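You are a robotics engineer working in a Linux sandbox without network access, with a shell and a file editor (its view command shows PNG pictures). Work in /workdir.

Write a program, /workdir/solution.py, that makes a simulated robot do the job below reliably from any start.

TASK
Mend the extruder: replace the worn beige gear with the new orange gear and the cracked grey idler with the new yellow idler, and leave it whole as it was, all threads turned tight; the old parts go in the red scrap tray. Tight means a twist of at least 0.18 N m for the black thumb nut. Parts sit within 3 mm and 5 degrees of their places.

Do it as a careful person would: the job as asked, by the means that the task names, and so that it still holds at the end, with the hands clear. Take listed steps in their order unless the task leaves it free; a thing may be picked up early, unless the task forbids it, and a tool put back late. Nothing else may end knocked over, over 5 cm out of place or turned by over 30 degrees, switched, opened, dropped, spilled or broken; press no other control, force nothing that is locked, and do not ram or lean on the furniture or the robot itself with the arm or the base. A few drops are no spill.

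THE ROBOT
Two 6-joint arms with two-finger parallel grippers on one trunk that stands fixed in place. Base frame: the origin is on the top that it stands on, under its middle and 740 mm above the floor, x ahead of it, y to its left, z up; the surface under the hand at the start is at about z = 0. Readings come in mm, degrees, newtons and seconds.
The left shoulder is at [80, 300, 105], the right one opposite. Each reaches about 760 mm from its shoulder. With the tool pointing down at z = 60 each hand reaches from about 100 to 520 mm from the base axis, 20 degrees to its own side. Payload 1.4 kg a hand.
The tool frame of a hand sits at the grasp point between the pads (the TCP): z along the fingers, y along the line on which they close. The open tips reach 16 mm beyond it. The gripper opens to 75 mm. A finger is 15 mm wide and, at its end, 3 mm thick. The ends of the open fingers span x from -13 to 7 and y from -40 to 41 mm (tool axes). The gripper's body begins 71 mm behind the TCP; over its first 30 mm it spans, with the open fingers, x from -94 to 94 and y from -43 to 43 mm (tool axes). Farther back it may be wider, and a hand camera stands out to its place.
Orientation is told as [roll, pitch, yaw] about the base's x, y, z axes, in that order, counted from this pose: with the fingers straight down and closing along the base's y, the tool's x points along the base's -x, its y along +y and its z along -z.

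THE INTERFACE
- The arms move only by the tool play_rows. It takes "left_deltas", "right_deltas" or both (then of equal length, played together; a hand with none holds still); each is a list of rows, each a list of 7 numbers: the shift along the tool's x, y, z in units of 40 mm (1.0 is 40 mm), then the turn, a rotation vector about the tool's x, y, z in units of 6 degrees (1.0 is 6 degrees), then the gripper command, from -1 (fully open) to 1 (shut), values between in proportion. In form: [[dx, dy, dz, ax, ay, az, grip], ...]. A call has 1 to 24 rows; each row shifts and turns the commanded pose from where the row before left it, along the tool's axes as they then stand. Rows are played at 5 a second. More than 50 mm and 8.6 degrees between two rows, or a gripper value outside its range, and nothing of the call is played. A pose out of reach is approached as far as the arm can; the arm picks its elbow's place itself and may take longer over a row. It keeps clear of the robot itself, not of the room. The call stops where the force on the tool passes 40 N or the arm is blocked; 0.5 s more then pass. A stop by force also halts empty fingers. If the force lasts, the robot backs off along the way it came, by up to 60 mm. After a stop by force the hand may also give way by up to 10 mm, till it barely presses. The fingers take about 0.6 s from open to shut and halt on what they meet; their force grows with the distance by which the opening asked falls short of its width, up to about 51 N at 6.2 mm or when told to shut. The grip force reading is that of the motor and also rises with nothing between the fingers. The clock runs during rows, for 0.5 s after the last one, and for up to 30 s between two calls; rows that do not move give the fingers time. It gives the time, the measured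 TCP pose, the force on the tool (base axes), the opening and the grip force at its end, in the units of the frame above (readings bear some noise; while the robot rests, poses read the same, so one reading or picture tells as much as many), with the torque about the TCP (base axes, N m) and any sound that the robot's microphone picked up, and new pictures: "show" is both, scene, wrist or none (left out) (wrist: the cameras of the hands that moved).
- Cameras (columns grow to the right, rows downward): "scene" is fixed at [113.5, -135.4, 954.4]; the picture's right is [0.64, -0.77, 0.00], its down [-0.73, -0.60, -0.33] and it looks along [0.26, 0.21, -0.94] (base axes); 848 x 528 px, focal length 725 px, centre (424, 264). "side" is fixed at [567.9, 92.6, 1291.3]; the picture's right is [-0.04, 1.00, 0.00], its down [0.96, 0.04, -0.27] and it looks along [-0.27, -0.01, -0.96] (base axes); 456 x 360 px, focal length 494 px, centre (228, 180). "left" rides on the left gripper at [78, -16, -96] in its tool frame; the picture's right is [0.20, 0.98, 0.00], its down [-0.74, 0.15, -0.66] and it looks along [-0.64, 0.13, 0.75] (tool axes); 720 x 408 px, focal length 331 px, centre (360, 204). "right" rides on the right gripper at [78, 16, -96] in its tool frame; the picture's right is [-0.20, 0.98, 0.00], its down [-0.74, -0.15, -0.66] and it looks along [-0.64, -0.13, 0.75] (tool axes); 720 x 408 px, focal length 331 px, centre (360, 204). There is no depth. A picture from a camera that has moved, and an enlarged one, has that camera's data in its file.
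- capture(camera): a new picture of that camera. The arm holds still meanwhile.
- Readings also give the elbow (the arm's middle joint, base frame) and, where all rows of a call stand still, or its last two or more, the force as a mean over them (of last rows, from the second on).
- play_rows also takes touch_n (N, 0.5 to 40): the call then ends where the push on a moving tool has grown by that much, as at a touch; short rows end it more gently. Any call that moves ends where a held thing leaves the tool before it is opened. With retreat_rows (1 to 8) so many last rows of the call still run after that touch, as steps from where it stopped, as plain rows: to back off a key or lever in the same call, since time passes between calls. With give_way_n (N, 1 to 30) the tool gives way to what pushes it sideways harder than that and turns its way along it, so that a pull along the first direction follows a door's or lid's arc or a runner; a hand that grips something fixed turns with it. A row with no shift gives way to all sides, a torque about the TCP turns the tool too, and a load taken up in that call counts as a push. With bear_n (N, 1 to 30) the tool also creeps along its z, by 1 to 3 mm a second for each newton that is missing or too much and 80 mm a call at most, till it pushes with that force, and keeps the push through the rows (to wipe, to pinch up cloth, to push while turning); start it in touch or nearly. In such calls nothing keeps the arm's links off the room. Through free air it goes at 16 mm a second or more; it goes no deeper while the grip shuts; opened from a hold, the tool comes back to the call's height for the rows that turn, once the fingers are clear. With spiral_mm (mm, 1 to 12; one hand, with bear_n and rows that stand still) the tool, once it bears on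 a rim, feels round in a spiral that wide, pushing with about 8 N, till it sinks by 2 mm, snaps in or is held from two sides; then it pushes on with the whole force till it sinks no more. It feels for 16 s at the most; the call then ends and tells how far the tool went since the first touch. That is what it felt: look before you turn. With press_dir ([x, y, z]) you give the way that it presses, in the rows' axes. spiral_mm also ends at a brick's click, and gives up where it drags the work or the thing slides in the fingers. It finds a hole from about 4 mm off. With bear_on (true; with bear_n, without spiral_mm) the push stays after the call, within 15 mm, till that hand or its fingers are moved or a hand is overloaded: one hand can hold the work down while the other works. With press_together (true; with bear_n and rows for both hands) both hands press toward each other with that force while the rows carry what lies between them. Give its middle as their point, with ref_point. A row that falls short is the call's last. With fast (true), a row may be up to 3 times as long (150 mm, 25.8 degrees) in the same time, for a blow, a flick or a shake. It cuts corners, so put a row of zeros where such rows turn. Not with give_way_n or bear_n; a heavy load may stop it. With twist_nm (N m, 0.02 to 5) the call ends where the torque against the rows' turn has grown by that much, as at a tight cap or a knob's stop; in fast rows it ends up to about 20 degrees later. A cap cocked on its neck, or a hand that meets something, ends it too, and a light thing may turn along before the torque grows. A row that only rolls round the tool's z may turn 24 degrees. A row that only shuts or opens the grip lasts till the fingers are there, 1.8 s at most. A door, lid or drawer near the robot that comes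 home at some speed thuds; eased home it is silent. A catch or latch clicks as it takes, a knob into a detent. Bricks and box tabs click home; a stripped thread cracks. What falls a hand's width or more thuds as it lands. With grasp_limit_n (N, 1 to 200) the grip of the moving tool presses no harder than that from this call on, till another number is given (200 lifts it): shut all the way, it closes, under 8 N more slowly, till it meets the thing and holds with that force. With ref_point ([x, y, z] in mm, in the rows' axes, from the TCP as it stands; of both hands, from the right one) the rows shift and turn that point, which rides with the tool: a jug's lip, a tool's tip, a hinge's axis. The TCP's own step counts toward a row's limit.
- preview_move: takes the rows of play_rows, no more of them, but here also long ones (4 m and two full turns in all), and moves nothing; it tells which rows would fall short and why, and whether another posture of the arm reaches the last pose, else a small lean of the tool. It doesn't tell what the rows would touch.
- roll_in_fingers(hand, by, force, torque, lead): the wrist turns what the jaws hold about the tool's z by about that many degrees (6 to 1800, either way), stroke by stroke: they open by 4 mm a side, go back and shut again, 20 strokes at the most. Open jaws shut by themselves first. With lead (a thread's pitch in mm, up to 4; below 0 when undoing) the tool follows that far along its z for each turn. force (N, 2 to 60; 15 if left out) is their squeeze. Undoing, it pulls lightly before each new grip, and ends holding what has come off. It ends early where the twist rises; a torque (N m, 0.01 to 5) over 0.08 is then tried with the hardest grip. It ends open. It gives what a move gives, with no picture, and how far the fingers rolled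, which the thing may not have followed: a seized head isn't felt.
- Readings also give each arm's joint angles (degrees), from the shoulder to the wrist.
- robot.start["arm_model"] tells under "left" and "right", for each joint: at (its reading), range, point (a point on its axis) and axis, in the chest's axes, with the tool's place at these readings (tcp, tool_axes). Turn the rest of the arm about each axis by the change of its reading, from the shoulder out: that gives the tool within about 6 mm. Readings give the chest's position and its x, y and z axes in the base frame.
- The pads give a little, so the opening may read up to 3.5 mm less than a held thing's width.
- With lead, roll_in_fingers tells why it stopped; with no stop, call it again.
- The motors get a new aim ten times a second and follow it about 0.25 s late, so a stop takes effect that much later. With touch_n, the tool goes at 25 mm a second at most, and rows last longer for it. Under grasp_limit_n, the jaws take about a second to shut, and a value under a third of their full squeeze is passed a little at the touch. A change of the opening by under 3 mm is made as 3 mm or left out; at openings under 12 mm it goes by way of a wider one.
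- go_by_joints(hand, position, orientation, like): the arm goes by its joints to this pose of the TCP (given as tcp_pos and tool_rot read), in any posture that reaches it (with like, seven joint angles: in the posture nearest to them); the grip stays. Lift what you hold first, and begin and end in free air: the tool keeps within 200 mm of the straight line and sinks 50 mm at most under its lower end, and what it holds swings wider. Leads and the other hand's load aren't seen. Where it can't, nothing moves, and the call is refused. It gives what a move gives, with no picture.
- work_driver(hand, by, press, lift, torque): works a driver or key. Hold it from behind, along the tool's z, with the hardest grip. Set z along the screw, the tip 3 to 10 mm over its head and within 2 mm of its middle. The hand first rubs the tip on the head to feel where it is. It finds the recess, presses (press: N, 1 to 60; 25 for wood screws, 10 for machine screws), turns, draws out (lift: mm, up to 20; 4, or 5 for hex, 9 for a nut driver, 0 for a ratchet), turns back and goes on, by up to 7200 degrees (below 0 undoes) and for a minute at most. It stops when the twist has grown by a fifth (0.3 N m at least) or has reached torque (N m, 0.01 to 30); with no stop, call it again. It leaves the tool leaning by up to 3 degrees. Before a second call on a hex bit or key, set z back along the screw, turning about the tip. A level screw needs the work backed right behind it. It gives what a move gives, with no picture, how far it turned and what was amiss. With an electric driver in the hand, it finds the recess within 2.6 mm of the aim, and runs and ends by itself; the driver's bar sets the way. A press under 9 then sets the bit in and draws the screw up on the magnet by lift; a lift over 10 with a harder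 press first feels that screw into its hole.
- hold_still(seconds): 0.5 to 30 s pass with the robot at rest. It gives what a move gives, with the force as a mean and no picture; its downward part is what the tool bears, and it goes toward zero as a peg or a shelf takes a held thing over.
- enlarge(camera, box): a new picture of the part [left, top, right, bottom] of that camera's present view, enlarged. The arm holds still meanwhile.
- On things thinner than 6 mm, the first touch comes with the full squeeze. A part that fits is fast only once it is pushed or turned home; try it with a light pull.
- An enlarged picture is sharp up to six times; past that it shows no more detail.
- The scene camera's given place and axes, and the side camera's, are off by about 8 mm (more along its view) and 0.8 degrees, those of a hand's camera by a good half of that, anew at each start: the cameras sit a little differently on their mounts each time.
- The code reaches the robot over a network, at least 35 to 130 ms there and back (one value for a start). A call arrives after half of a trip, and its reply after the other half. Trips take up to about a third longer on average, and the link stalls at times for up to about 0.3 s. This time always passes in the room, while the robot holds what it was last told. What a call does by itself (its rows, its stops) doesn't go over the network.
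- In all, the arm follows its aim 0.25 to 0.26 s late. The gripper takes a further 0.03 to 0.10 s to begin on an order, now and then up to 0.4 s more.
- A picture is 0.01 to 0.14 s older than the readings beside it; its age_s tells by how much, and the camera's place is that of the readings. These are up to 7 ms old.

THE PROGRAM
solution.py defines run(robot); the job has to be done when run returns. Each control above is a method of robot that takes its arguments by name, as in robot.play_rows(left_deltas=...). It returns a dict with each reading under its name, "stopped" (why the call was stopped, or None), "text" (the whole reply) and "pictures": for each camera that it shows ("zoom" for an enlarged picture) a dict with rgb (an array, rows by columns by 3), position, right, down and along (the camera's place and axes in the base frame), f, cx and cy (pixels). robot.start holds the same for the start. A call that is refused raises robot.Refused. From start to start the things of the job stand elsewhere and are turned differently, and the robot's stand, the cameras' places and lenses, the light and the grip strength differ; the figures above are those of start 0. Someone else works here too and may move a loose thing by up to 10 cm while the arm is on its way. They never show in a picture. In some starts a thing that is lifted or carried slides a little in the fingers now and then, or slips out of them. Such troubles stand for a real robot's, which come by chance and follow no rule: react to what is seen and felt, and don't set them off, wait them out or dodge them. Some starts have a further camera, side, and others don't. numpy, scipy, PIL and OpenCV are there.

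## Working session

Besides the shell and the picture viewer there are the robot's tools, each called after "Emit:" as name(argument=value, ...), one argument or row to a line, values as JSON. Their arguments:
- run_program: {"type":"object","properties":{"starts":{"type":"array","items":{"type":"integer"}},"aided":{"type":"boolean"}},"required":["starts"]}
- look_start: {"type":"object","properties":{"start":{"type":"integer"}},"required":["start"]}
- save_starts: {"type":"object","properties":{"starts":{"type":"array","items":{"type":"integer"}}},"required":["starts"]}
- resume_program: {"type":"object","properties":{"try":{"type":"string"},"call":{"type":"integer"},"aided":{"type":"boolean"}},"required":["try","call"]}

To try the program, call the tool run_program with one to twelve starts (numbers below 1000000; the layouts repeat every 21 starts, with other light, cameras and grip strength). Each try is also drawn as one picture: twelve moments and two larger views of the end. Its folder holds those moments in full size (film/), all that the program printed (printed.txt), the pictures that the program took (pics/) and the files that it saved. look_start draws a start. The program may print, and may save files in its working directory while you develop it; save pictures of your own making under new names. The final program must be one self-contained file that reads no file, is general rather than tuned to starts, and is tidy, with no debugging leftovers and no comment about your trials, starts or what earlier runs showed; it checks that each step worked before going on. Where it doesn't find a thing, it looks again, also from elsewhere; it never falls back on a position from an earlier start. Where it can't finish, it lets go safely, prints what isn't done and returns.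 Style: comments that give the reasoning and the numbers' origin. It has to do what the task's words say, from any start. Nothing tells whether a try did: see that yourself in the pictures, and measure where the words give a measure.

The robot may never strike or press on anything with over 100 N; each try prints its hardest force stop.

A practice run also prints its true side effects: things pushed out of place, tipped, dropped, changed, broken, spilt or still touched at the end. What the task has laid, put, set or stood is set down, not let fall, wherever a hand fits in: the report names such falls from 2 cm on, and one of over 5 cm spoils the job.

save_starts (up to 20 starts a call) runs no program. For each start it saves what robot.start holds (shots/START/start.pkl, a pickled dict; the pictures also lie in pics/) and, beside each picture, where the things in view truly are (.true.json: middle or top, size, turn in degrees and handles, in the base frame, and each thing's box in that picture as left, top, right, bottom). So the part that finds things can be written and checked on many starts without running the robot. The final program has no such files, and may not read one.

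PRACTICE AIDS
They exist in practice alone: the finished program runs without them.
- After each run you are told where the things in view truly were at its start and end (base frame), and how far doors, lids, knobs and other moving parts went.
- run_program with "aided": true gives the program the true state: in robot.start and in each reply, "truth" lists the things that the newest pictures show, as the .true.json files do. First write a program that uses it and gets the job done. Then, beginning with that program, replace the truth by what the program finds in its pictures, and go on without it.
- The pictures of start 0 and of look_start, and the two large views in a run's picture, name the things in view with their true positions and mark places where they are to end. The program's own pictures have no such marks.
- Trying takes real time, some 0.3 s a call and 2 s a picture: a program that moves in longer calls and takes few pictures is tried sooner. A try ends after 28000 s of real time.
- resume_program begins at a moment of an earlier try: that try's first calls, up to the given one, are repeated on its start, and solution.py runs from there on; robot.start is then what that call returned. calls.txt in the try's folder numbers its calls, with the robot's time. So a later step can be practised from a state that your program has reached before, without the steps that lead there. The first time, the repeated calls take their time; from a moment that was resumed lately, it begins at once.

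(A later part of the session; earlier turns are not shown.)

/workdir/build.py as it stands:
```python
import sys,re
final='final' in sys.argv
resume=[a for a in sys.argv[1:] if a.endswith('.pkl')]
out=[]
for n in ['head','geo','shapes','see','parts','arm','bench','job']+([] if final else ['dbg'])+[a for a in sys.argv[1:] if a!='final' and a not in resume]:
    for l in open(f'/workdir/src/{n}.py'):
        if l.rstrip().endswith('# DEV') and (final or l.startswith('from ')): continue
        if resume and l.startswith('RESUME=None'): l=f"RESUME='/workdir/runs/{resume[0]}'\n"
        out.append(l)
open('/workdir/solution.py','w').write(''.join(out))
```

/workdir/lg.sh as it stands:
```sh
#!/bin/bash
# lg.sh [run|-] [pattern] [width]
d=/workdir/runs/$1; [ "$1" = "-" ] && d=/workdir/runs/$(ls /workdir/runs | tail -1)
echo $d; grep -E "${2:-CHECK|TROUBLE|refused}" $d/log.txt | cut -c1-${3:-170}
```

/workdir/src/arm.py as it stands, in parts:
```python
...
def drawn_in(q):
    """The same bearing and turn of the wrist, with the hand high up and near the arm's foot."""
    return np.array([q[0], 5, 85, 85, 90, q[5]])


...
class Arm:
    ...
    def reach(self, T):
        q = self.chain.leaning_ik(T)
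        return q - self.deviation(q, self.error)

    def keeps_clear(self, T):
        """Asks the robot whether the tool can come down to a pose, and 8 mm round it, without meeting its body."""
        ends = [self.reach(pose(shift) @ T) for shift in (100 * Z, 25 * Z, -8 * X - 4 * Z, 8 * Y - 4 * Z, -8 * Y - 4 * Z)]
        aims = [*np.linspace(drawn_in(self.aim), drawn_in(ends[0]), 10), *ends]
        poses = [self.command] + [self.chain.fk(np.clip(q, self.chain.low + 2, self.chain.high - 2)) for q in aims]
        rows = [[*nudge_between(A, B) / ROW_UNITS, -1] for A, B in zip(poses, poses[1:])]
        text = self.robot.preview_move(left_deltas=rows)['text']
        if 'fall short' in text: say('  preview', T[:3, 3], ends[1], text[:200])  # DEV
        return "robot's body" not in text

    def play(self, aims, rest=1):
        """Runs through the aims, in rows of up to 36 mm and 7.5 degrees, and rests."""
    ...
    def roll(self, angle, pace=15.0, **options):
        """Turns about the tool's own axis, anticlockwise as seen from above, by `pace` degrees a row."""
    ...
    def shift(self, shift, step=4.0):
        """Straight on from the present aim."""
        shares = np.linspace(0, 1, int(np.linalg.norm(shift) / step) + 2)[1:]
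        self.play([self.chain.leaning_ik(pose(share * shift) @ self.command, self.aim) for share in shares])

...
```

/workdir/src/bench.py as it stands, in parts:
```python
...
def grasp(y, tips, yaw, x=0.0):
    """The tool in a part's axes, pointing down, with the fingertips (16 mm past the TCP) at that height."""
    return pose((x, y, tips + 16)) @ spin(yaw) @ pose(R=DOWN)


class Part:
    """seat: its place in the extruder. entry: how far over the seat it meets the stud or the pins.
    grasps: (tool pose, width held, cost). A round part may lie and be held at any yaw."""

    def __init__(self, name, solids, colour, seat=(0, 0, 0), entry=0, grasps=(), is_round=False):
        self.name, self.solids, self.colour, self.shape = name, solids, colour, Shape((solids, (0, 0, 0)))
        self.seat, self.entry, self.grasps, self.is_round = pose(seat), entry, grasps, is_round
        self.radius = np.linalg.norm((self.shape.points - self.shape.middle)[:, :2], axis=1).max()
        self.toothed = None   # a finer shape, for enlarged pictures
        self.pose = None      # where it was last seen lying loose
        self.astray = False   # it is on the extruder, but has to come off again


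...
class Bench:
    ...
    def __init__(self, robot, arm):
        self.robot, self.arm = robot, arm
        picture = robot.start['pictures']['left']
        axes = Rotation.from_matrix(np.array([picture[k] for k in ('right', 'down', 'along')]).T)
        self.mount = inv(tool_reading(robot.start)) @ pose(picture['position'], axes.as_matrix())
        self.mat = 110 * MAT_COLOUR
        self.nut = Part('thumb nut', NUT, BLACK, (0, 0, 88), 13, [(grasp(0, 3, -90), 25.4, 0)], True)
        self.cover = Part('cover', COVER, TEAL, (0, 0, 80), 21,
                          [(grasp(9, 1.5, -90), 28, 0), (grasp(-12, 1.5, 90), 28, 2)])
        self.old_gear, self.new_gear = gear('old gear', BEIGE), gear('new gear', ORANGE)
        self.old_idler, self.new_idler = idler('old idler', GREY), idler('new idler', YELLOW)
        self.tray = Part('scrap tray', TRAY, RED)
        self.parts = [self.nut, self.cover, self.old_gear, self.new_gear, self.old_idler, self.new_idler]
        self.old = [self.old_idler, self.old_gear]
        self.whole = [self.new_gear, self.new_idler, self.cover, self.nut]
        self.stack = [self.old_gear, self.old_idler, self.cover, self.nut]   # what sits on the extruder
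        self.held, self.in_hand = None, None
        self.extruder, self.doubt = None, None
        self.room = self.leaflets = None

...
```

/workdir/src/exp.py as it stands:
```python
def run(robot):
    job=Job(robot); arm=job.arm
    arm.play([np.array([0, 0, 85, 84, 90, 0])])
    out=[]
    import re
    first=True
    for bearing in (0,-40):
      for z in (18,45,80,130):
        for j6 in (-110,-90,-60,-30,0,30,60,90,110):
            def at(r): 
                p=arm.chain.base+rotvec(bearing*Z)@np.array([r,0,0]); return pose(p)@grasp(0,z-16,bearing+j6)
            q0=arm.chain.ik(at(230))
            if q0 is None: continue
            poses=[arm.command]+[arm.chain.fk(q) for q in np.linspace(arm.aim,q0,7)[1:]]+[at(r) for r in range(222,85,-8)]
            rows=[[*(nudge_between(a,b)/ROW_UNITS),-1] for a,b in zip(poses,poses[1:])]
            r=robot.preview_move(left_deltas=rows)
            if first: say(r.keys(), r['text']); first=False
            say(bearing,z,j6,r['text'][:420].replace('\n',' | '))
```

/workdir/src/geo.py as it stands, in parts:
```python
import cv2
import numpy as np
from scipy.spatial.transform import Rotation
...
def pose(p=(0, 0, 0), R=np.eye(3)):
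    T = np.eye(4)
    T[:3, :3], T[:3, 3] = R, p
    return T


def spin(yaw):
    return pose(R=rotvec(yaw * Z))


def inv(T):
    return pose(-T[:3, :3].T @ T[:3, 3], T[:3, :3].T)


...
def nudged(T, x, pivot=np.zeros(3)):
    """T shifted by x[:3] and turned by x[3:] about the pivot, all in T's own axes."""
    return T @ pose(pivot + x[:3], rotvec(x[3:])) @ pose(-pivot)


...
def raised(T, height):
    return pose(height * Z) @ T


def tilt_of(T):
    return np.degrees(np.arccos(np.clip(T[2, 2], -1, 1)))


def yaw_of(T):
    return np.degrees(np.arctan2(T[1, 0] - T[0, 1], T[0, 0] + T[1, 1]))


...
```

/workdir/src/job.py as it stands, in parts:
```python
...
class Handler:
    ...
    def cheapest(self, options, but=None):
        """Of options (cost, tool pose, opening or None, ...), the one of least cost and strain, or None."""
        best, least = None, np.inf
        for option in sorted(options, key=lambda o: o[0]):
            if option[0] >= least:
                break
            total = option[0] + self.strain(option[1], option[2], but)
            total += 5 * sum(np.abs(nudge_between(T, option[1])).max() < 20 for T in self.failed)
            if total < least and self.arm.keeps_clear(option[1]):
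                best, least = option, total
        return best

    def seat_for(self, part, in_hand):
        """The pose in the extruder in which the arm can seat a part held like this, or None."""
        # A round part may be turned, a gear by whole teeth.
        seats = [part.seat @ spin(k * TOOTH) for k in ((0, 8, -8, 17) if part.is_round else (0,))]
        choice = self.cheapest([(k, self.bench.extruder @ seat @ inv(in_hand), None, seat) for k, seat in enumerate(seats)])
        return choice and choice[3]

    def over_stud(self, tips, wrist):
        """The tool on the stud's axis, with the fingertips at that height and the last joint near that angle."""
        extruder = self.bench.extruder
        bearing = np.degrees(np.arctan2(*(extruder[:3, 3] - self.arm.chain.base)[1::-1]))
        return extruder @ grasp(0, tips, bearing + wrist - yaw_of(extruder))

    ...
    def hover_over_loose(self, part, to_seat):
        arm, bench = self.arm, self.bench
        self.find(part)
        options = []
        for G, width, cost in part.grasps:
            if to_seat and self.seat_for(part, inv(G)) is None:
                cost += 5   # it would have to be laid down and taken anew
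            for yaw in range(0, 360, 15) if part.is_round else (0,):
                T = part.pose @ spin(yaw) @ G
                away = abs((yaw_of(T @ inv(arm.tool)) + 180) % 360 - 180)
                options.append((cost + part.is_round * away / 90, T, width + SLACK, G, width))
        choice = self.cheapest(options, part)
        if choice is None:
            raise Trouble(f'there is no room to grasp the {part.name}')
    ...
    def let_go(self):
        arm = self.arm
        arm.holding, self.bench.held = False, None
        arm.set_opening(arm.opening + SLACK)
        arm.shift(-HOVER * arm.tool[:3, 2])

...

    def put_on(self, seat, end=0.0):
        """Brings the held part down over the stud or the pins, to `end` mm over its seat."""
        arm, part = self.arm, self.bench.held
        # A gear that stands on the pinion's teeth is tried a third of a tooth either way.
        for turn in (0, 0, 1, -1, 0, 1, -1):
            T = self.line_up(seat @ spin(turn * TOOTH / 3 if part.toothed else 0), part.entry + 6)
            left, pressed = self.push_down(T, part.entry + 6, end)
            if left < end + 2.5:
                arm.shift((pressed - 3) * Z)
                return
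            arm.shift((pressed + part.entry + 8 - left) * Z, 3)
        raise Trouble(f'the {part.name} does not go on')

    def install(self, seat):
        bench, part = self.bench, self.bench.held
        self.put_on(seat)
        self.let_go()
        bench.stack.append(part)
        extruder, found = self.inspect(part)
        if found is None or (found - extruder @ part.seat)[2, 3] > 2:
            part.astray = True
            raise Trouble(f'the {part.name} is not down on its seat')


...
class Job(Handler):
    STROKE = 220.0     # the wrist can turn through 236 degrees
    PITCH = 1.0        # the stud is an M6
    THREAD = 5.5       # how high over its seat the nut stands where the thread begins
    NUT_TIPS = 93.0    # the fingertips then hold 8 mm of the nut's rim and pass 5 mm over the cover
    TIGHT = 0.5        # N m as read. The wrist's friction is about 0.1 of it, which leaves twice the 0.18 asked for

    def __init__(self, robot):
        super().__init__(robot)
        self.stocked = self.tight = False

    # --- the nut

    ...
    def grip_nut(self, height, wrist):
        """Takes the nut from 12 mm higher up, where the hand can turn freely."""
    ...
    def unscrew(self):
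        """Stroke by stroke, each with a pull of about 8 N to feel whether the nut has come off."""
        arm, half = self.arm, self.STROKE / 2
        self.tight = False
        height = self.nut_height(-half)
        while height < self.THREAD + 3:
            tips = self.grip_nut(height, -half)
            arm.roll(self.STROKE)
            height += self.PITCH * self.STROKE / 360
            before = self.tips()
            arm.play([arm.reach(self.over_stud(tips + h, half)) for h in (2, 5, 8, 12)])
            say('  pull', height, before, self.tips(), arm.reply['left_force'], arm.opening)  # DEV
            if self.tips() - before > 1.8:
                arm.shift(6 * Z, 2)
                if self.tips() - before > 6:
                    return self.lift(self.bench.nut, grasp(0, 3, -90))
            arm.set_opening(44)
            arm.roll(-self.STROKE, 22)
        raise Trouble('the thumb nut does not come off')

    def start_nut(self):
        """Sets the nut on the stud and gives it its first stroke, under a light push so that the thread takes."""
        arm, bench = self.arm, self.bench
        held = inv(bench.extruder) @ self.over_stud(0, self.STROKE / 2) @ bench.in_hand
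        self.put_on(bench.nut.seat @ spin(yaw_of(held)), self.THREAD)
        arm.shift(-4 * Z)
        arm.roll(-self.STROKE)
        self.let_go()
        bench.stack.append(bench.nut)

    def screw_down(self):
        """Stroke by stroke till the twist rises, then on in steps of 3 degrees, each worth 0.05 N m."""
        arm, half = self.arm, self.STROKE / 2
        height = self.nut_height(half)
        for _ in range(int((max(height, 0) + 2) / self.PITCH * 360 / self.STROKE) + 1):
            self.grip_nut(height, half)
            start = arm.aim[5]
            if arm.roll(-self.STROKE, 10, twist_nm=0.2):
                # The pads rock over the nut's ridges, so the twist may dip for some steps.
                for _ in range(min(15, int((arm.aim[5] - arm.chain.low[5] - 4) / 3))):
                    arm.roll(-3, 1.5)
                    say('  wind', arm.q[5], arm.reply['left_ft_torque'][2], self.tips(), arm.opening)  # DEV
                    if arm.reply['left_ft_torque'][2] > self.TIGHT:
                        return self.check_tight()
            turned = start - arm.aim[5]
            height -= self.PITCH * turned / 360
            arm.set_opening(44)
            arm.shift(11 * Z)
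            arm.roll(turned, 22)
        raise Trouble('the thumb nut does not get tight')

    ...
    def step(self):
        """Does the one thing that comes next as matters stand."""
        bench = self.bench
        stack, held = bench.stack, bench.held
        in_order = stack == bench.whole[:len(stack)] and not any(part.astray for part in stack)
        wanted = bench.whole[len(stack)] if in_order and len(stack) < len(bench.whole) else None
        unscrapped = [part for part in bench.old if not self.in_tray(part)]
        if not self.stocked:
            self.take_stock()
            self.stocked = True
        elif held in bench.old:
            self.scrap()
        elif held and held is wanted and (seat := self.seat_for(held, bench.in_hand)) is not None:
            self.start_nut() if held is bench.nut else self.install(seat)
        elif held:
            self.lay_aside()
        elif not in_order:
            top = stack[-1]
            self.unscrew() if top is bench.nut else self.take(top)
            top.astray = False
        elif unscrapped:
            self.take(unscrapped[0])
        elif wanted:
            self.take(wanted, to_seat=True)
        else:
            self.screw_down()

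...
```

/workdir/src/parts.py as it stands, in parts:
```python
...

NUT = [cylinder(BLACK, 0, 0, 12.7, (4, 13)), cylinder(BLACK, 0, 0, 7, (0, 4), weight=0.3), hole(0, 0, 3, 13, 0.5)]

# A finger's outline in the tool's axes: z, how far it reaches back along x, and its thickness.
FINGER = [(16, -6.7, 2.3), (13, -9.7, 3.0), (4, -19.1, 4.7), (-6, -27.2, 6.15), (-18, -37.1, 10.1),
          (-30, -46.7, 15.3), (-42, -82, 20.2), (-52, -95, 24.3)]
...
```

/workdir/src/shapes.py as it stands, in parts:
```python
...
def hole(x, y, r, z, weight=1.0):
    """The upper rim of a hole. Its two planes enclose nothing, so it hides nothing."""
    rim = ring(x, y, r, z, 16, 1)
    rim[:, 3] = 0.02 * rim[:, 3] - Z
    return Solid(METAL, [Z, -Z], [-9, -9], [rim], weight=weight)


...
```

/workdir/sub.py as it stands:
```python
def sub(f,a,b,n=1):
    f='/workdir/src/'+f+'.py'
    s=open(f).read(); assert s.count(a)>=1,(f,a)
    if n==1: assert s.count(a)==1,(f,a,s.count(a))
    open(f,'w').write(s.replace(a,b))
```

Emit:
run_program(
  starts=[2,3,4,5,6,7],
)

```text
start 2: the program ran to its end; ended at 819 s after 506 calls; force stops 0; side effects: none; picture: runs/024_start2/film.png
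truly, at the start (base frame, mm): orange gear middle [385.0, 367.0, 12.0], turned 142.0 degrees; yellow idler middle [167.0, 200.0, 6.0], turned 19.0 degrees; extruder cover middle [280.0, 120.0, 84.0], turned -90.0 degrees; black thumb nut middle [280.0, 130.0, 94.0], turned -90.0 degrees; worn beige gear middle [280.0, 130.0, 67.0], turned -90.0 degrees; cracked grey idler middle [280.0, 155.0, 73.0], turned -90.0 degrees; red scrap tray top [295.0, -28.0, 4.0], turned -90.0 degrees; fan bridge middle [425.0, -330.0, 23.0], turned -90.0 degrees; bridge rest middle [425.0, -330.0, 6.0], turned -90.0 degrees; spares board middle [295.0, 280.0, 11.0], turned -90.0 degrees; stepper driver middle [340.0, -178.0, 18.0], turned -90.0 degrees; controller leaflet middle [579.0, -330.0, 133.0], turned -90.0 degrees; stepper driver middle [290.0, -178.0, 18.0], turned -90.0 degrees; stepper driver middle [340.0, -126.0, 18.0], turned -90.0 degrees; driver holder middle [290.0, -152.0, 6.0], turned -90.0 degrees; stepper driver middle [290.0, -126.0, 18.0], turned -90.0 degrees
truly, at the end (base frame, mm): orange gear middle [280.0, 130.0, 67.0], turned 142.0 degrees; yellow idler middle [280.0, 155.0, 73.0], turned -90.0 degrees; extruder cover middle [280.0, 120.0, 84.0], turned -90.0 degrees; black thumb nut middle [280.0, 130.0, 95.0], turned 73.0 degrees; worn beige gear middle [255.0, -35.0, 16.0], turned -95.0 degrees; cracked grey idler middle [320.0, -19.0, 10.0], turned -91.0 degrees; red scrap tray top [295.0, -28.0, 4.0], turned -90.0 degrees; fan bridge middle [425.0, -330.0, 23.0], turned -90.0 degrees; bridge rest middle [425.0, -330.0, 6.0], turned -90.0 degrees; stepper driver middle [340.0, -178.0, 18.0], turned -90.0 degrees; controller leaflet middle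 [579.0, -330.0, 133.0], turned -90.0 degrees; stepper driver middle [290.0, -178.0, 18.0], turned -90.0 degrees; stepper driver middle [340.0, -126.0, 18.0], turned -90.0 degrees; driver holder middle [290.0, -152.0, 6.0], turned -90.0 degrees; motor pinion middle [280.0, 95.0, 60.0], turned to 0.2 degrees (shut 0.0, open 360.0); stepper driver middle [290.0, -126.0, 18.0], turned -90.0 degrees
truly, parts that move: motor pinion turns from 0 (shut) to 360 (open) degrees: 0 at the start, 0 to 0.2 on the way, 0.2 at the end
Done.

start 3: the program ran to its end; ended at 859 s after 530 calls; force stops 0; side effects: none; picture: runs/024_start3/film.png
truly, at the start (base frame, mm): orange gear middle [164.0, 465.0, 12.0], turned 23.0 degrees; yellow idler middle [370.0, 591.0, 6.0], turned 160.0 degrees; extruder cover middle [280.0, 320.0, 84.0], turned -90.0 degrees; black thumb nut middle [280.0, 330.0, 94.0], turned -90.0 degrees; worn beige gear middle [280.0, 330.0, 67.0], turned -90.0 degrees; cracked grey idler middle [280.0, 355.0, 73.0], turned -90.0 degrees; red scrap tray top [295.0, 172.0, 4.0], turned -90.0 degrees; black terminal plug middle [354.0, -308.0, 18.0], turned -90.0 degrees; motor pinion middle [280.0, 295.0, 60.0], turned to 0.0 degrees (shut 0.0, open 360.0); green terminal plug middle [312.0, -282.0, 18.0], turned -90.0 degrees; orange terminal plug middle [312.0, -334.0, 18.0], turned -90.0 degrees; plug holder middle [290.0, -308.0, 8.0], turned -90.0 degrees; grey relay middle [268.0, -282.0, 23.0], turned -90.0 degrees; memory stick middle [268.0, -334.0, 28.0], turned -90.0 degrees; extruder leaflet middle [574.0, 381.0, 133.0], turned -76.0 degrees; red scrap tray middle [295.0, 172.0, 12.0], turned -90.0 degrees
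truly, at the end (base frame, mm): orange gear middle [280.0, 330.0, 67.0], turned -69.0 degrees; yellow idler middle [280.0, 355.0, 73.0], turned -90.0 degrees; extruder cover middle [280.0, 320.0, 84.0], turned -90.0 degrees; black thumb nut middle [280.0, 330.0, 95.0], turned 40.0 degrees; worn beige gear middle [247.0, 166.0, 16.0], turned -84.0 degrees; cracked grey idler middle [315.0, 183.0, 10.0], turned -90.0 degrees; red scrap tray top [291.0, 173.0, 4.0], turned -90.0 degrees; black terminal plug middle [354.0, -308.0, 18.0], turned -90.0 degrees; plug holder middle [290.0, -308.0, 8.0], turned -90.0 degrees; grey relay middle [268.0, -282.0, 23.0], turned -90.0 degrees; memory stick middle [268.0, -334.0, 28.0], turned -90.0 degrees; fan bridge middle [425.0, -130.0, 23.0], turned -90.0 degrees; red fuse middle [228.0, -282.0, 16.0], turned -90.0 degrees; blue fuse middle [228.0, -334.0, 16.0], turned -90.0 degrees; bridge rest middle [425.0, -130.0, 6.0], turned -90.0 degrees; motor pinion middle [280.0, 295.0, 60.0], turned to 0.0 degrees (shut 0.0, open 360.0)
truly, parts that move: motor pinion turns from 0 (shut) to 360 (open) degrees: 0 at the start, 0 to 0 on the way, 0 at the end
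Trouble: the thumb nut is not where it was
Done.

start 4: the program ran to its end; ended at 854 s after 513 calls; force stops 0; side effects: none; picture: runs/024_start4/film.png
truly, at the start (base frame, mm): orange gear middle [363.0, 561.0, 16.0], turned 147.0 degrees; yellow idler middle [182.0, 473.0, 6.0], turned 32.0 degrees; extruder cover middle [280.0, 320.0, 84.0], turned -90.0 degrees; black thumb nut middle [280.0, 330.0, 94.0], turned -90.0 degrees; worn beige gear middle [280.0, 330.0, 67.0], turned -90.0 degrees; cracked grey idler middle [280.0, 355.0, 73.0], turned -90.0 degrees; red scrap tray top [295.0, 172.0, 4.0], turned -90.0 degrees; black terminal plug middle [354.0, -308.0, 18.0], turned -90.0 degrees; motor pinion middle [280.0, 295.0, 60.0], turned to 0.0 degrees (shut 0.0, open 360.0); green terminal plug middle [312.0, -282.0, 18.0], turned -90.0 degrees; orange terminal plug middle [312.0, -334.0, 18.0], turned -90.0 degrees; plug holder middle [290.0, -308.0, 8.0], turned -90.0 degrees; grey relay middle [268.0, -282.0, 23.0], turned -90.0 degrees; memory stick middle [268.0, -334.0, 28.0], turned -90.0 degrees; red scrap tray middle [295.0, 172.0, 12.0], turned -90.0 degrees; fan bridge middle [425.0, -130.0, 23.0], turned -90.0 degrees
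truly, at the end (base frame, mm): orange gear middle [280.0, 330.0, 67.0], turned -49.0 degrees; yellow idler middle [280.0, 355.0, 73.0], turned -90.0 degrees; extruder cover middle [280.0, 320.0, 84.0], turned -91.0 degrees; black thumb nut middle [280.0, 330.0, 95.0], turned 27.0 degrees; worn beige gear middle [246.0, 180.0, 16.0], turned -35.0 degrees; cracked grey idler middle [317.0, 171.0, 10.0], turned -90.0 degrees; red scrap tray top [295.0, 172.0, 4.0], turned -90.0 degrees; black terminal plug middle [354.0, -308.0, 18.0], turned -90.0 degrees; green terminal plug middle [312.0, -282.0, 18.0], turned -90.0 degrees; orange terminal plug middle [312.0, -334.0, 18.0], turned -90.0 degrees; plug holder middle [290.0, -308.0, 8.0], turned -90.0 degrees; grey relay middle [268.0, -282.0, 23.0], turned -90.0 degrees; memory stick middle [268.0, -334.0, 28.0], turned -90.0 degrees; fan bridge middle [425.0, -130.0, 23.0], turned -90.0 degrees; motor pinion middle [280.0, 295.0, 60.0], turned to 0.1 degrees (shut 0.0, open 360.0); bridge rest middle [425.0, -130.0, 6.0], turned -90.0 degrees
truly, parts that move: motor pinion turns from 0 (shut) to 360 (open) degrees: 0 at the start, 0 to 0.1 on the way, 0.1 at the end
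Done.

start 5: the program ran to its end; ended at 560 s after 376 calls; force stops 0; side effects: none; picture: runs/024_start5/film.png
truly, at the start (base frame, mm): orange gear middle [237.0, 359.0, 21.0], turned 38.0 degrees; yellow idler middle [199.0, 130.0, 6.0], turned 175.0 degrees; extruder cover middle [280.0, 120.0, 84.0], turned -90.0 degrees; black thumb nut middle [280.0, 130.0, 94.0], turned -90.0 degrees; worn beige gear middle [280.0, 130.0, 67.0], turned -90.0 degrees; cracked grey idler middle [280.0, 155.0, 73.0], turned -90.0 degrees; red scrap tray top [295.0, -28.0, 4.0], turned -90.0 degrees; fan bridge middle [425.0, -330.0, 23.0], turned -90.0 degrees; bridge rest middle [425.0, -330.0, 6.0], turned -90.0 degrees; spares board middle [304.0, 317.0, 11.0], turned -102.0 degrees; stepper driver middle [340.0, -178.0, 18.0], turned -90.0 degrees; controller leaflet middle [579.0, -330.0, 133.0], turned -90.0 degrees; stepper driver middle [290.0, -178.0, 18.0], turned -90.0 degrees; stepper driver middle [340.0, -126.0, 18.0], turned -90.0 degrees; driver holder middle [290.0, -152.0, 6.0], turned -90.0 degrees; stepper driver middle [290.0, -126.0, 18.0], turned -90.0 degrees
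truly, at the end (base frame, mm): orange gear middle [280.0, 130.0, 67.0], turned -58.0 degrees; yellow idler middle [280.0, 155.0, 73.0], turned -90.0 degrees; extruder cover middle [83.0, 125.0, 4.0], turned -120.0 degrees; black thumb nut middle [152.0, 65.0, 7.0], turned 157.0 degrees; worn beige gear middle [256.0, -38.0, 16.0], turned -85.0 degrees; cracked grey idler middle [320.0, -20.0, 10.0], turned -90.0 degrees; red scrap tray top [295.0, -28.0, 4.0], turned -90.0 degrees; fan bridge middle [425.0, -330.0, 23.0], turned -90.0 degrees; bridge rest middle [425.0, -330.0, 6.0], turned -90.0 degrees; stepper driver middle [340.0, -178.0, 18.0], turned -90.0 degrees; controller leaflet middle [579.0, -330.0, 133.0], turned -90.0 degrees; stepper driver middle [290.0, -178.0, 18.0], turned -90.0 degrees; motor pinion middle [280.0, 95.0, 60.0], turned to -0.0 degrees (shut 0.0, open 360.0); stepper driver middle [340.0, -126.0, 18.0], turned -90.0 degrees; driver holder middle [290.0, -152.0, 6.0], turned -90.0 degrees; stepper driver middle [290.0, -126.0, 18.0], turned -90.0 degrees
truly, parts that move: motor pinion turns from 0 (shut) to 360 (open) degrees: 0 at the start, 0 to 0 on the way, -0 at the end
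Trouble: there is no room to grasp the cover
Trouble: there is no room to grasp the cover
Trouble: there is no room to grasp the cover
Trouble: there is no room to grasp the cover
Trouble: there is no room to grasp the cover
Not done: the cover is not fitted; the thumb nut is not fitted; the thumb nut is not tight

start 6: the program ran to its end; ended at 819 s after 493 calls; force stops 0; side effects: none; picture: runs/024_start6/film.png
truly, at the start (base frame, mm): orange gear middle [181.0, 498.0, 19.0], turned -18.0 degrees; yellow idler middle [419.0, 384.0, 6.0], turned 80.0 degrees; extruder cover middle [280.0, 320.0, 84.0], turned -90.0 degrees; black thumb nut middle [280.0, 330.0, 94.0], turned -90.0 degrees; worn beige gear middle [280.0, 330.0, 67.0], turned -90.0 degrees; cracked grey idler middle [280.0, 355.0, 73.0], turned -90.0 degrees; red scrap tray top [295.0, 172.0, 4.0], turned -90.0 degrees; black terminal plug middle [354.0, -308.0, 18.0], turned -90.0 degrees; motor pinion middle [280.0, 295.0, 60.0], turned to 0.0 degrees (shut 0.0, open 360.0); green terminal plug middle [312.0, -282.0, 18.0], turned -90.0 degrees; orange terminal plug middle [312.0, -334.0, 18.0], turned -90.0 degrees; plug holder middle [290.0, -308.0, 8.0], turned -90.0 degrees; grey relay middle [268.0, -282.0, 23.0], turned -90.0 degrees; memory stick middle [268.0, -334.0, 28.0], turned -90.0 degrees; red scrap tray middle [295.0, 172.0, 12.0], turned -90.0 degrees; fan bridge middle [425.0, -130.0, 23.0], turned -90.0 degrees
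truly, at the end (base frame, mm): orange gear middle [280.0, 330.0, 67.0], turned -101.0 degrees; yellow idler middle [280.0, 355.0, 73.0], turned -90.0 degrees; extruder cover middle [279.0, 320.0, 84.0], turned -91.0 degrees; black thumb nut middle [280.0, 330.0, 95.0], turned 39.0 degrees; worn beige gear middle [252.0, 165.0, 16.0], turned -85.0 degrees; cracked grey idler middle [315.0, 180.0, 10.0], turned -90.0 degrees; red scrap tray top [293.0, 172.0, 4.0], turned -90.0 degrees; black terminal plug middle [354.0, -308.0, 18.0], turned -90.0 degrees; green terminal plug middle [312.0, -282.0, 18.0], turned -90.0 degrees; orange terminal plug middle [312.0, -334.0, 18.0], turned -90.0 degrees; plug holder middle [290.0, -308.0, 8.0], turned -90.0 degrees; grey relay middle [268.0, -282.0, 23.0], turned -90.0 degrees; memory stick middle [268.0, -334.0, 28.0], turned -90.0 degrees; motor pinion middle [280.0, 295.0, 60.0], turned to 0.0 degrees (shut 0.0, open 360.0); fan bridge middle [425.0, -130.0, 23.0], turned -90.0 degrees; red fuse middle [228.0, -282.0, 16.0], turned -90.0 degrees
truly, parts that move: motor pinion turns from 0 (shut) to 360 (open) degrees: 0 at the start, 0 to 0 on the way, 0 at the end
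Done.

start 7: the program ran to its end; ended at 811 s after 494 calls; force stops 0; side effects: none; picture: runs/024_start7/film.png
truly, at the start (base frame, mm): orange gear middle [280.0, 347.0, 18.0], turned 144.0 degrees; yellow idler middle [430.0, 313.0, 6.0], turned -9.0 degrees; extruder cover middle [280.0, 120.0, 84.0], turned -90.0 degrees; black thumb nut middle [280.0, 130.0, 94.0], turned -90.0 degrees; worn beige gear middle [280.0, 130.0, 67.0], turned -90.0 degrees; cracked grey idler middle [280.0, 155.0, 73.0], turned -90.0 degrees; red scrap tray top [295.0, -28.0, 4.0], turned -90.0 degrees; fan bridge middle [425.0, -330.0, 23.0], turned -90.0 degrees; bridge rest middle [425.0, -330.0, 6.0], turned -90.0 degrees; stepper driver middle [340.0, -178.0, 18.0], turned -90.0 degrees; spares board middle [263.0, 291.0, 11.0], turned -121.0 degrees; controller leaflet middle [579.0, -330.0, 133.0], turned -90.0 degrees; stepper driver middle [290.0, -178.0, 18.0], turned -90.0 degrees; stepper driver middle [340.0, -126.0, 18.0], turned -90.0 degrees; driver holder middle [290.0, -152.0, 6.0], turned -90.0 degrees; stepper driver middle [290.0, -126.0, 18.0], turned -90.0 degrees
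truly, at the end (base frame, mm): orange gear middle [280.0, 130.0, 67.0], turned 68.0 degrees; yellow idler middle [280.0, 155.0, 73.0], turned -90.0 degrees; extruder cover middle [280.0, 120.0, 84.0], turned -90.0 degrees; black thumb nut middle [280.0, 130.0, 95.0], turned 71.0 degrees; worn beige gear middle [253.0, -38.0, 16.0], turned -94.0 degrees; cracked grey idler middle [319.0, -20.0, 10.0], turned -91.0 degrees; red scrap tray top [295.0, -28.0, 4.0], turned -90.0 degrees; fan bridge middle [425.0, -330.0, 23.0], turned -90.0 degrees; bridge rest middle [425.0, -330.0, 6.0], turned -90.0 degrees; stepper driver middle [340.0, -178.0, 18.0], turned -90.0 degrees; controller leaflet middle [579.0, -330.0, 133.0], turned -90.0 degrees; stepper driver middle [290.0, -178.0, 18.0], turned -90.0 degrees; stepper driver middle [340.0, -126.0, 18.0], turned -90.0 degrees; driver holder middle [290.0, -152.0, 6.0], turned -90.0 degrees; motor pinion middle [280.0, 95.0, 60.0], turned to 0.0 degrees (shut 0.0, open 360.0); stepper driver middle [290.0, -126.0, 18.0], turned -90.0 degrees
truly, parts that move: motor pinion turns from 0 (shut) to 360 (open) degrees: 0 at the start, 0 to 0 on the way, 0 at the end
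Done.
```

```bash
cd /workdir && ./lg.sh 024_start5 "aside|preview|down on cover|TROUBLE|not bare" 230 | head -30; grep -B14 -A22 TROUBLE runs/024_start3/log.txt | grep -v "play" | cut -c1-170; for s in 2 3 4 6 7; do ./lg.sh 024_start$s "aside|preview" 120; done
```

```text
/workdir/runs/024_start5
aside thumb nut 1.47 [160.  60.   0.]
aside cover 5.51 [ 90. 120.   0.]
down on cover 0.94 [ 96.09 130.97   0.  ] [-30.6    2.38]
  preview [100.61 139.43  17.18] [ 84.73 -15.26 137.55  57.76  89.71 -36.36] left hand would fall short: row 14 (row 14: the arm would meet the robot's body; short by 9.0 mm and 0.0 degrees; another posture of the arm reaches the 
TROUBLE there is no room to grasp the cover
down on cover 0.94 [ 95.87 131.11   0.34] [-30.41   1.29]
  preview [100.45 139.26  17.65] [ 84.62 -14.07 136.7   58.52  89.56 -36.28] left hand would fall short: row 14 (row 14: the arm would meet the robot's body; short by 7.0 mm and 0.0 degrees; another posture of the arm reaches the 
TROUBLE there is no room to grasp the cover
down on cover 0.92 [ 96.27 131.08   0.07] [-30.44   1.53]
  preview [100.74 139.3   17.38] [ 84.82 -14.3  136.93  58.28  89.89 -36.12] left hand would fall short: row 14 (row 14: the arm would meet the robot's body; short by 8.0 mm and 0.0 degrees; another posture of the arm reaches the 
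TROUBLE there is no room to grasp the cover
down on cover 0.93 [ 96.24 130.92   0.16] [-30.39   1.34]
  preview [100.7  139.08  17.5 ] [ 84.84 -14.05 136.75  58.4   89.91 -36.04] left hand would fall short: row 14 (row 14: the arm would meet the robot's body; short by 7.0 mm and 0.0 degrees; another posture of the arm reaches the 
TROUBLE there is no room to grasp the cover
down on cover 0.94 [ 96.23 131.32  -0.04] [-30.33   0.92]
  preview [100.73 139.36  17.34] [ 84.73 -13.67 136.55  58.63  89.8  -36.09] left hand would fall short: row 14 (row 14: the arm would meet the robot's body; short by 7.0 mm and 0.0 degrees; another posture of the arm reaches the 
TROUBLE there is no room to grasp the cover
LOOK 46 t 602.50 tcp [399.4  390.91 135.98]
  fit 46 thumb nut q 1.00 n 97 match 1.00 area 1227 [-2.25 -4.88 -6.11 -0.21 -3.78 -1.74]
down on thumb nut 0.69 [398.22 389.42  -2.09] [-1.74  3.79]
  resync [-0.43 -1.19  1.34 -0.99 -0.77 -0.73] None 
  miss [-0.09 -1.46 -0.08 -0.13  0.24 -0.1 ]
LOOK 47 t 611.60 tcp [393.85 389.58  41.79]
  fit 47 thumb nut q 0.09 n 194 match 0.00 area 2497 [-1.14 -1.23  0.87  0.56  0.27 -0.  ]
TROUBLE the thumb nut is not where it was
CHECKPOINT call 400 t 611.60 stack ['new gear', 'new idler', 'cover'] held None real 500.50
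  resync [-0.36  0.75  1.34 -0.84 -0.55 -0.57] None 
  resync [-0.29  0.31  1.39 -0.88 -0.53 -0.49] None 
LOOK 48 t 622.30 tcp [397.96 388.91 133.68]
  fit 48 thumb nut q 1.00 n 98 match 0.99 area 757 [-0.62 -6.68 -4.36  1.31 -0.09 -0.33]
down on thumb nut 0.80 [380.77 303.46  -0.36] [-0.33  1.31]
  resync [-0.44 -1.1   1.22 -0.84 -0.93 -0.66] None 
  miss [-0.07  0.77 -0.8  -0.03  0.16  0.02]
LOOK 49 t 632.60 tcp [381.47 302.36  44.43]
  fit 49 thumb nut q 0.85 n 192 match 1.00 area 2494 [ 1.29  0.06 -0.48 -0.75  0.23 -0.  ]
/workdir/runs/024_start2
aside thumb nut 1.13 [200.  80.   0.]
aside cover 3.99 [100. 110.   0.]
  preview [181.77 197.19  18.59] [  55.02  -32.16  147.8    66.09   91.05 -104.81] left hand would fall short: row 12, 1
/workdir/runs/024_start3
aside thumb nut 2.80 [400. 390.   0.]
aside cover 3.96 [120.  90.   0.]
/workdir/runs/024_start4
aside thumb nut 2.63 [390. 380.   0.]
aside cover 3.97 [110.  90.   0.]
/workdir/runs/024_start6
aside thumb nut 2.88 [410. 280.   0.]
aside cover 3.97 [110.  90.   0.]
/workdir/runs/024_start7
aside thumb nut 1.15 [180.  70.   0.]
aside cover 4.34 [ 80. 110.   0.]
```

```bash
cd /workdir && python3 - <<'EOF'
from sub import sub
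sub('geo','import cv2\n','import re\n\nimport cv2\n')
sub('arm','''    def keeps_clear(self, T):
        """Asks the robot whether the tool can come down to a pose, and 8 mm round it, without meeting its body."""
        ends = [self.reach(pose(shift) @ T) for shift in (100 * Z, 25 * Z, -8 * X - 4 * Z, 8 * Y - 4 * Z, -8 * Y - 4 * Z)]
        aims = [*np.linspace(drawn_in(self.aim), drawn_in(ends[0]), 10), *ends]
''','''    def nearness_to_body(self, T):
        """Asks the robot about the way down to a pose and round it: a cost, or inf where it would meet its body."""
        trials = [(np.inf, height * Z) for height in (100, 25, -3)]
        trials += [(cost, gap * way - 3 * Z) for cost, gap in ((6, 8), (2, 22)) for way in (-X, Y, -Y)]
        ends = [self.reach(pose(shift) @ T) for _, shift in trials]
        aims = [*np.linspace(drawn_in(self.aim), drawn_in(ends[0]), 10), *ends]
''')
sub('arm','''        return "robot's body" not in text
''','''        met = re.search(r'row (\\d+): the arm would meet', text)
        return trials[max(int(met[1]) - 11, 0)][0] if met else 0
''')
sub('job','''            if total < least and self.arm.keeps_clear(option[1]):
''','''            if total < least and option[2] is not None:
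                total += self.arm.nearness_to_body(option[1])
            if total < least:
''')
sub('job','''        # A round part may be turned, a gear by whole teeth.
''','''        if tilt_of(in_hand) < 160:   # the tool would lean by over 20 degrees
            return None
        # A round part may be turned, a gear by whole teeth.
''')
sub('bench','''class Part:
''','''def leaning(G, lean):
    """The grasp tipped about the line on which the fingers close, with their lowest corner as high as before."""
    return raised(nudged(G, np.array([0, 0, 0, 0, lean, 0]), 16 * Z), 6.5 * abs(np.sin(np.radians(lean))))


class Part:
''')
sub('bench','''                          [(grasp(9, 1.5, -90), 28, 0), (grasp(-12, 1.5, 90), 28, 2)])
''','''                          [(grasp(9, 1.5, -90), 28, 0), (grasp(-12, 1.5, 90), 28, 2),
                           (grasp(30, 1.5, 0, 24), 20, 12), (grasp(30, 1.5, 180, -24), 20, 12)])
''')
sub('job','''        for G, width, cost in part.grasps:
            if to_seat''','''        for G, width, cost in [(leaning(G, lean), width, cost + abs(lean) / 3)
                               for G, width, cost in part.grasps for lean in (0, 15, -15, 30, -30)]:
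            if to_seat''')
sub('job','''    def start_nut(self):
        """Sets the nut on the stud and gives it its first stroke, under a light push so that the thread takes."""
        arm, bench = self.arm, self.bench
        held = inv(bench.extruder) @ self.over_stud(0, self.STROKE / 2) @ bench.in_hand
        self.put_on(bench.nut.seat @ spin(yaw_of(held)), self.THREAD)
        arm.shift(-4 * Z)
        arm.roll(-self.STROKE)
        self.let_go()
        bench.stack.append(bench.nut)

''','')
sub('job','''            self.grip_nut(height, half)
            start''','''            self.grip_nut(height, half)
            if height > 3:
                arm.shift(-5 * Z)   # a light push, so that the thread takes
            start''')
sub('job','''            arm.shift(11 * Z)
            arm.roll(turned, 22)''','''            arm.play([arm.reach(self.over_stud(self.NUT_TIPS + 12, half - turned))])
            arm.roll(turned, 22)''')
sub('job','self.start_nut() if held is bench.nut else self.install(seat)','self.install(seat)')
sub('job','''        self.put_on(seat)
        self.let_go()''','''        end = THREAD if part is bench.nut else 0
        self.put_on(seat, end)
        self.let_go()''')
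sub('job','(found - extruder @ part.seat)[2, 3] > 2:','(found - extruder @ part.seat)[2, 3] > end + 2:')
sub('job','def put_on(self, seat, end=0.0):','def put_on(self, seat, end):')
sub('job','''    PITCH = 1.0        # the stud is an M6
    THREAD = 5.5       # how high over its seat the nut stands where the thread begins
''','')
sub('job','self.THREAD','THREAD',0)
sub('job','self.PITCH','PITCH',0)
sub('parts','''hole(0, 0, 3, 13, 0.5)]
''','''hole(0, 0, 3, 13, 0.5)]
PITCH = 1.0    # the stud is an M6
THREAD = 5.5   # how high over its seat the nut stands where the thread begins
''')
EOF
grep -n "in hand" runs/024_start*/log.txt | cut -c1-120 | awk '{print}' | head -70
```

```text
runs/024_start2/log.txt:165:  in hand thumb nut 0.95 [-0.69  0.17 18.92] [0.1  1.82 0.  ]
runs/024_start2/log.txt:205:  in hand cover 0.74 [-8.05  0.01 18.51] [ 0.7   0.01 -0.12]
runs/024_start2/log.txt:242:  in hand old idler 0.78 [-0.45  0.1  21.56] [ 0.62 -1.23  0.13]
runs/024_start2/log.txt:289:  in hand old gear 0.71 [-0.33  0.01 30.06] [ 0.39  0.19 -5.07]
runs/024_start2/log.txt:345:  in hand new gear 0.71 [ 0.39 -0.01 28.6 ] [ 0.51  0.24 -1.67]
runs/024_start2/log.txt:353:  in hand new gear 0.65 [ 0.39  0.01 28.57] [ 0.39  0.17 -1.68]
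runs/024_start2/log.txt:363:  in hand new gear 0.65 [ 0.4   0.03 28.56] [ 0.26  0.19 -1.76]
runs/024_start2/log.txt:431:  in hand new idler 0.75 [-0.76  0.04 20.29] [-0.43 -0.2  -0.  ]
runs/024_start2/log.txt:439:  in hand new idler 0.59 [-0.8   0.   20.52] [-0.48 -0.07 -0.26]
runs/024_start2/log.txt:449:  in hand new idler 0.59 [-0.68  0.   20.38] [-0.39  0.25 -0.1 ]
runs/024_start2/log.txt:506:  in hand cover 0.81 [-9.91 -0.08 18.29] [ 1.15 -0.34 -0.06]
runs/024_start2/log.txt:514:  in hand cover 0.70 [-9.85 -0.11 18.09] [ 1.56 -0.53  0.03]
runs/024_start2/log.txt:567:  in hand thumb nut 0.93 [-0.39  0.11 19.99] [0.09 0.29 0.  ]
runs/024_start2/log.txt:576:  in hand thumb nut 0.90 [-0.6   0.21 20.28] [-0.32  0.13  0.  ]
runs/024_start2/log.txt:588:  in hand thumb nut 0.91 [-0.71  0.21 20.41] [-0.32 -0.01  0.  ]
runs/024_start3/log.txt:167:  in hand thumb nut 0.90 [-1.1   0.06 18.7 ] [ 0.26  1.24 -0.  ]
runs/024_start3/log.txt:207:  in hand cover 0.66 [-8.02 -0.05 17.04] [ 0.36 -0.19 -0.02]
runs/024_start3/log.txt:246:  in hand old idler 0.74 [ 0.18 -0.09 18.23] [ 0.24 -2.63  0.03]
runs/024_start3/log.txt:293:  in hand old gear 0.69 [ 1.14 -0.03 29.28] [0.27 0.28 5.2 ]
runs/024_start3/log.txt:344:  in hand new gear 0.66 [ 0.34  0.01 29.27] [ 0.1  -0.02 -0.07]
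runs/024_start3/log.txt:354:  in hand new gear 0.61 [ 0.29 -0.   29.27] [ 0.15 -0.21  0.  ]
runs/024_start3/log.txt:366:  in hand new gear 0.61 [ 0.25 -0.   29.29] [ 0.11 -0.28  0.01]
runs/024_start3/log.txt:437:  in hand new idler 0.72 [-0.05  0.09 22.29] [-0.75  0.28 -0.78]
runs/024_start3/log.txt:446:  in hand new idler 0.60 [-0.01  0.02 22.49] [-1.23 -1.17 -0.83]
runs/024_start3/log.txt:457:  in hand new idler 0.58 [-1.15  0.11 23.74] [-0.21 -2.34 -0.35]
runs/024_start3/log.txt:473:  in hand new idler 0.55 [-1.17  0.16 23.78] [-0.29 -2.27 -0.39]
runs/024_start3/log.txt:534:  in hand cover 0.79 [-10.5   -0.    18.34] [ 0.6  -0.36 -0.63]
runs/024_start3/log.txt:542:  in hand cover 0.67 [-10.48  -0.03  18.13] [ 0.69 -0.6  -0.51]
runs/024_start3/log.txt:550:  in hand cover 0.66 [-10.41  -0.07  18.04] [ 0.7  -0.57 -0.5 ]
runs/024_start3/log.txt:624:  in hand thumb nut 0.85 [ 0.52  0.12 18.94] [-0.16  0.08  0.  ]
runs/024_start3/log.txt:633:  in hand thumb nut 0.87 [ 0.64  0.12 18.78] [-0.13 -0.11  0.  ]
runs/024_start4/log.txt:167:  in hand thumb nut 0.89 [-1.04  0.1  19.25] [ 0.5  1.6 -0. ]
runs/024_start4/log.txt:209:  in hand cover 0.70 [-7.88  0.06 17.57] [ 0.39  0.03 -0.21]
runs/024_start4/log.txt:247:  in hand old idler 0.74 [-0.16  0.35 19.4 ] [-0.5  -0.43 -0.27]
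runs/024_start4/log.txt:296:  in hand old gear 0.71 [ 0.93  0.08 28.9 ] [ 0.39  0.02 -5.25]
runs/024_start4/log.txt:348:  in hand new gear 0.72 [-1.48  0.1  28.87] [0.05 0.42 0.91]
runs/024_start4/log.txt:357:  in hand new gear 0.61 [-1.43  0.1  28.84] [0.11 0.52 0.92]
runs/024_start4/log.txt:371:  in hand new gear 0.59 [-1.49  0.1  28.87] [0.15 0.35 1.  ]
runs/024_start4/log.txt:434:  in hand new idler 0.71 [-0.51  0.1  18.65] [-0.64  2.19  0.18]
runs/024_start4/log.txt:442:  in hand new idler 0.59 [-1.06  0.32 19.39] [-0.16 -0.12  0.94]
runs/024_start4/log.txt:450:  in hand new idler 0.57 [-1.01  0.29 19.33] [-0.28 -0.26  0.71]
runs/024_start4/log.txt:511:  in hand cover 0.83 [-9.29 -0.03 18.6 ] [ 1.39 -0.06 -0.2 ]
runs/024_start4/log.txt:519:  in hand cover 0.70 [-9.27 -0.06 18.46] [ 1.87 -0.24 -0.04]
runs/024_start4/log.txt:529:  in hand cover 0.67 [-9.25 -0.08 18.43] [ 1.92 -0.21 -0.01]
runs/024_start4/log.txt:585:  in hand thumb nut 0.90 [ 1.32  0.23 18.75] [-0.51 -0.29  0.  ]
runs/024_start4/log.txt:594:  in hand thumb nut 0.87 [ 1.12  0.33 18.94] [-0.44 -0.59  0.  ]
runs/024_start5/log.txt:167:  in hand thumb nut 0.87 [-1.88  0.09 19.75] [ 0.31  1.51 -0.  ]
runs/024_start5/log.txt:207:  in hand cover 0.73 [-9.41 -0.05 19.38] [ 0.44 -0.12 -0.21]
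runs/024_start5/log.txt:246:  in hand old idler 0.79 [-0.67  0.23 20.45] [-0.43 -1.59 -0.41]
runs/024_start5/log.txt:296:  in hand old gear 0.72 [-0.18 -0.   28.64] [0.22 0.04 5.58]
runs/024_start5/log.txt:349:  in hand new gear 0.72 [-0.44 -0.01 28.58] [0.2  0.37 0.35]
runs/024_start5/log.txt:357:  in hand new gear 0.62 [-0.48  0.   28.58] [0.19 0.21 0.27]
runs/024_start5/log.txt:426:  in hand new idler 0.72 [17.63  0.01 19.86] [-0.05  1.47 90.16]
runs/024_start5/log.txt:434:  in hand new idler 0.83 [17.48 -0.04 20.26] [ 0.13  1.48 90.22]
runs/024_start5/log.txt:442:  in hand new idler 0.82 [17.5  -0.02 20.2 ] [-0.03  1.52 90.11]
runs/024_start6/log.txt:167:  in hand thumb nut 0.93 [-0.14  0.05 18.84] [ 0.58  1.43 -0.  ]
runs/024_start6/log.txt:207:  in hand cover 0.76 [-8.2  -0.04 17.99] [ 0.41 -0.   -0.01]
runs/024_start6/log.txt:244:  in hand old idler 0.76 [-0.19  0.22 18.76] [-0.34 -1.2  -0.13]
runs/024_start6/log.txt:291:  in hand old gear 0.70 [ 0.31  0.01 28.73] [0.32 0.63 5.  ]
runs/024_start6/log.txt:346:  in hand new gear 0.59 [-0.29  0.06 29.08] [ 0.01  0.51 -0.24]
runs/024_start6/log.txt:355:  in hand new gear 0.53 [-0.33  0.04 29.04] [ 0.03  0.31 -0.22]
runs/024_start6/log.txt:419:  in hand new idler 0.71 [-0.63  0.13 19.49] [-0.4  -0.41  0.56]
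runs/024_start6/log.txt:428:  in hand new idler 0.59 [-0.6   0.12 19.63] [-0.23 -0.42  0.59]
runs/024_start6/log.txt:486:  in hand cover 0.76 [-9.26 -0.11 18.28] [ 1.38 -0.07 -0.07]
runs/024_start6/log.txt:494:  in hand cover 0.68 [-9.2  -0.19 18.06] [ 1.68 -0.27  0.08]
runs/024_start6/log.txt:550:  in hand thumb nut 0.93 [ 2.47  0.24 18.89] [-0.21  0.9   0.  ]
runs/024_start6/log.txt:559:  in hand thumb nut 0.86 [ 2.15  0.26 19.18] [ 0.06  0.3  -0.  ]
runs/024_start6/log.txt:567:  in hand thumb nut 0.82 [ 1.79  0.24 19.55] [ 0.33 -0.03 -0.  ]
runs/024_start7/log.txt:165:  in hand thumb nut 0.94 [-1.17  0.18 20.66] [ 0.15  1.38 -0.  ]
runs/024_start7/log.txt:205:  in hand cover 0.74 [-9.32 -0.02 18.23] [ 0.29  0.07 -0.02]
```

```bash
cd /workdir && ./lg.sh 024_start5 "CHECK" 110 | tail -8
```

```text
CHECKPOINT call 253 t 417.30 stack [] held new gear real 338.89
CHECKPOINT call 273 t 446.20 stack ['new gear'] held None real 366.04
CHECKPOINT call 304 t 484.60 stack ['new gear'] held new idler real 389.10
CHECKPOINT call 323 t 509.90 stack ['new gear', 'new idler'] held None real 411.02
CHECKPOINT call 333 t 521.10 stack ['new gear', 'new idler'] held None real 416.88
CHECKPOINT call 343 t 529.50 stack ['new gear', 'new idler'] held None real 421.60
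CHECKPOINT call 353 t 537.70 stack ['new gear', 'new idler'] held None real 426.21
CHECKPOINT call 363 t 546.00 stack ['new gear', 'new idler'] held None real 431.07
```

```bash
cd /workdir && python3 build.py 024_start5/ck323.pkl
```

```text
(no output)
```

Emit:
resume_program(
  try="024_start5",
  call=323,
)

```text
start 5: the program ran to its end; ended at 829 s after 182 calls; force stops 0; side effects: none; picture: runs/025_start5/film.png
truly, at the start (base frame, mm): orange gear middle [237.0, 359.0, 21.0], turned 38.0 degrees; yellow idler middle [199.0, 130.0, 6.0], turned 175.0 degrees; extruder cover middle [280.0, 120.0, 84.0], turned -90.0 degrees; black thumb nut middle [280.0, 130.0, 94.0], turned -90.0 degrees; worn beige gear middle [280.0, 130.0, 67.0], turned -90.0 degrees; cracked grey idler middle [280.0, 155.0, 73.0], turned -90.0 degrees; red scrap tray top [295.0, -28.0, 4.0], turned -90.0 degrees; fan bridge middle [425.0, -330.0, 23.0], turned -90.0 degrees; bridge rest middle [425.0, -330.0, 6.0], turned -90.0 degrees; spares board middle [304.0, 317.0, 11.0], turned -102.0 degrees; stepper driver middle [340.0, -178.0, 18.0], turned -90.0 degrees; controller leaflet middle [579.0, -330.0, 133.0], turned -90.0 degrees; stepper driver middle [290.0, -178.0, 18.0], turned -90.0 degrees; stepper driver middle [340.0, -126.0, 18.0], turned -90.0 degrees; driver holder middle [290.0, -152.0, 6.0], turned -90.0 degrees; stepper driver middle [290.0, -126.0, 18.0], turned -90.0 degrees
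truly, at the end (base frame, mm): orange gear middle [280.0, 130.0, 67.0], turned -58.0 degrees; yellow idler middle [280.0, 155.0, 73.0], turned -90.0 degrees; extruder cover middle [280.0, 120.0, 84.0], turned -90.0 degrees; black thumb nut middle [280.0, 130.0, 95.0], turned 178.0 degrees; worn beige gear middle [256.0, -38.0, 16.0], turned -85.0 degrees; cracked grey idler middle [320.0, -20.0, 10.0], turned -90.0 degrees; red scrap tray top [295.0, -28.0, 4.0], turned -90.0 degrees; fan bridge middle [425.0, -330.0, 23.0], turned -90.0 degrees; bridge rest middle [425.0, -330.0, 6.0], turned -90.0 degrees; stepper driver middle [340.0, -178.0, 18.0], turned -90.0 degrees; controller leaflet middle [579.0, -330.0, 133.0], turned -90.0 degrees; stepper driver middle [290.0, -178.0, 18.0], turned -90.0 degrees; stepper driver middle [340.0, -126.0, 18.0], turned -90.0 degrees; driver holder middle [290.0, -152.0, 6.0], turned -90.0 degrees; stepper driver middle [290.0, -126.0, 18.0], turned -90.0 degrees; motor pinion middle [280.0, 95.0, 60.0], turned to -0.0 degrees (shut 0.0, open 360.0)
truly, parts that move: motor pinion turns from 0 (shut) to 360 (open) degrees: 0 at the start, 0 to 0 on the way, -0 at the end
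Done.
```

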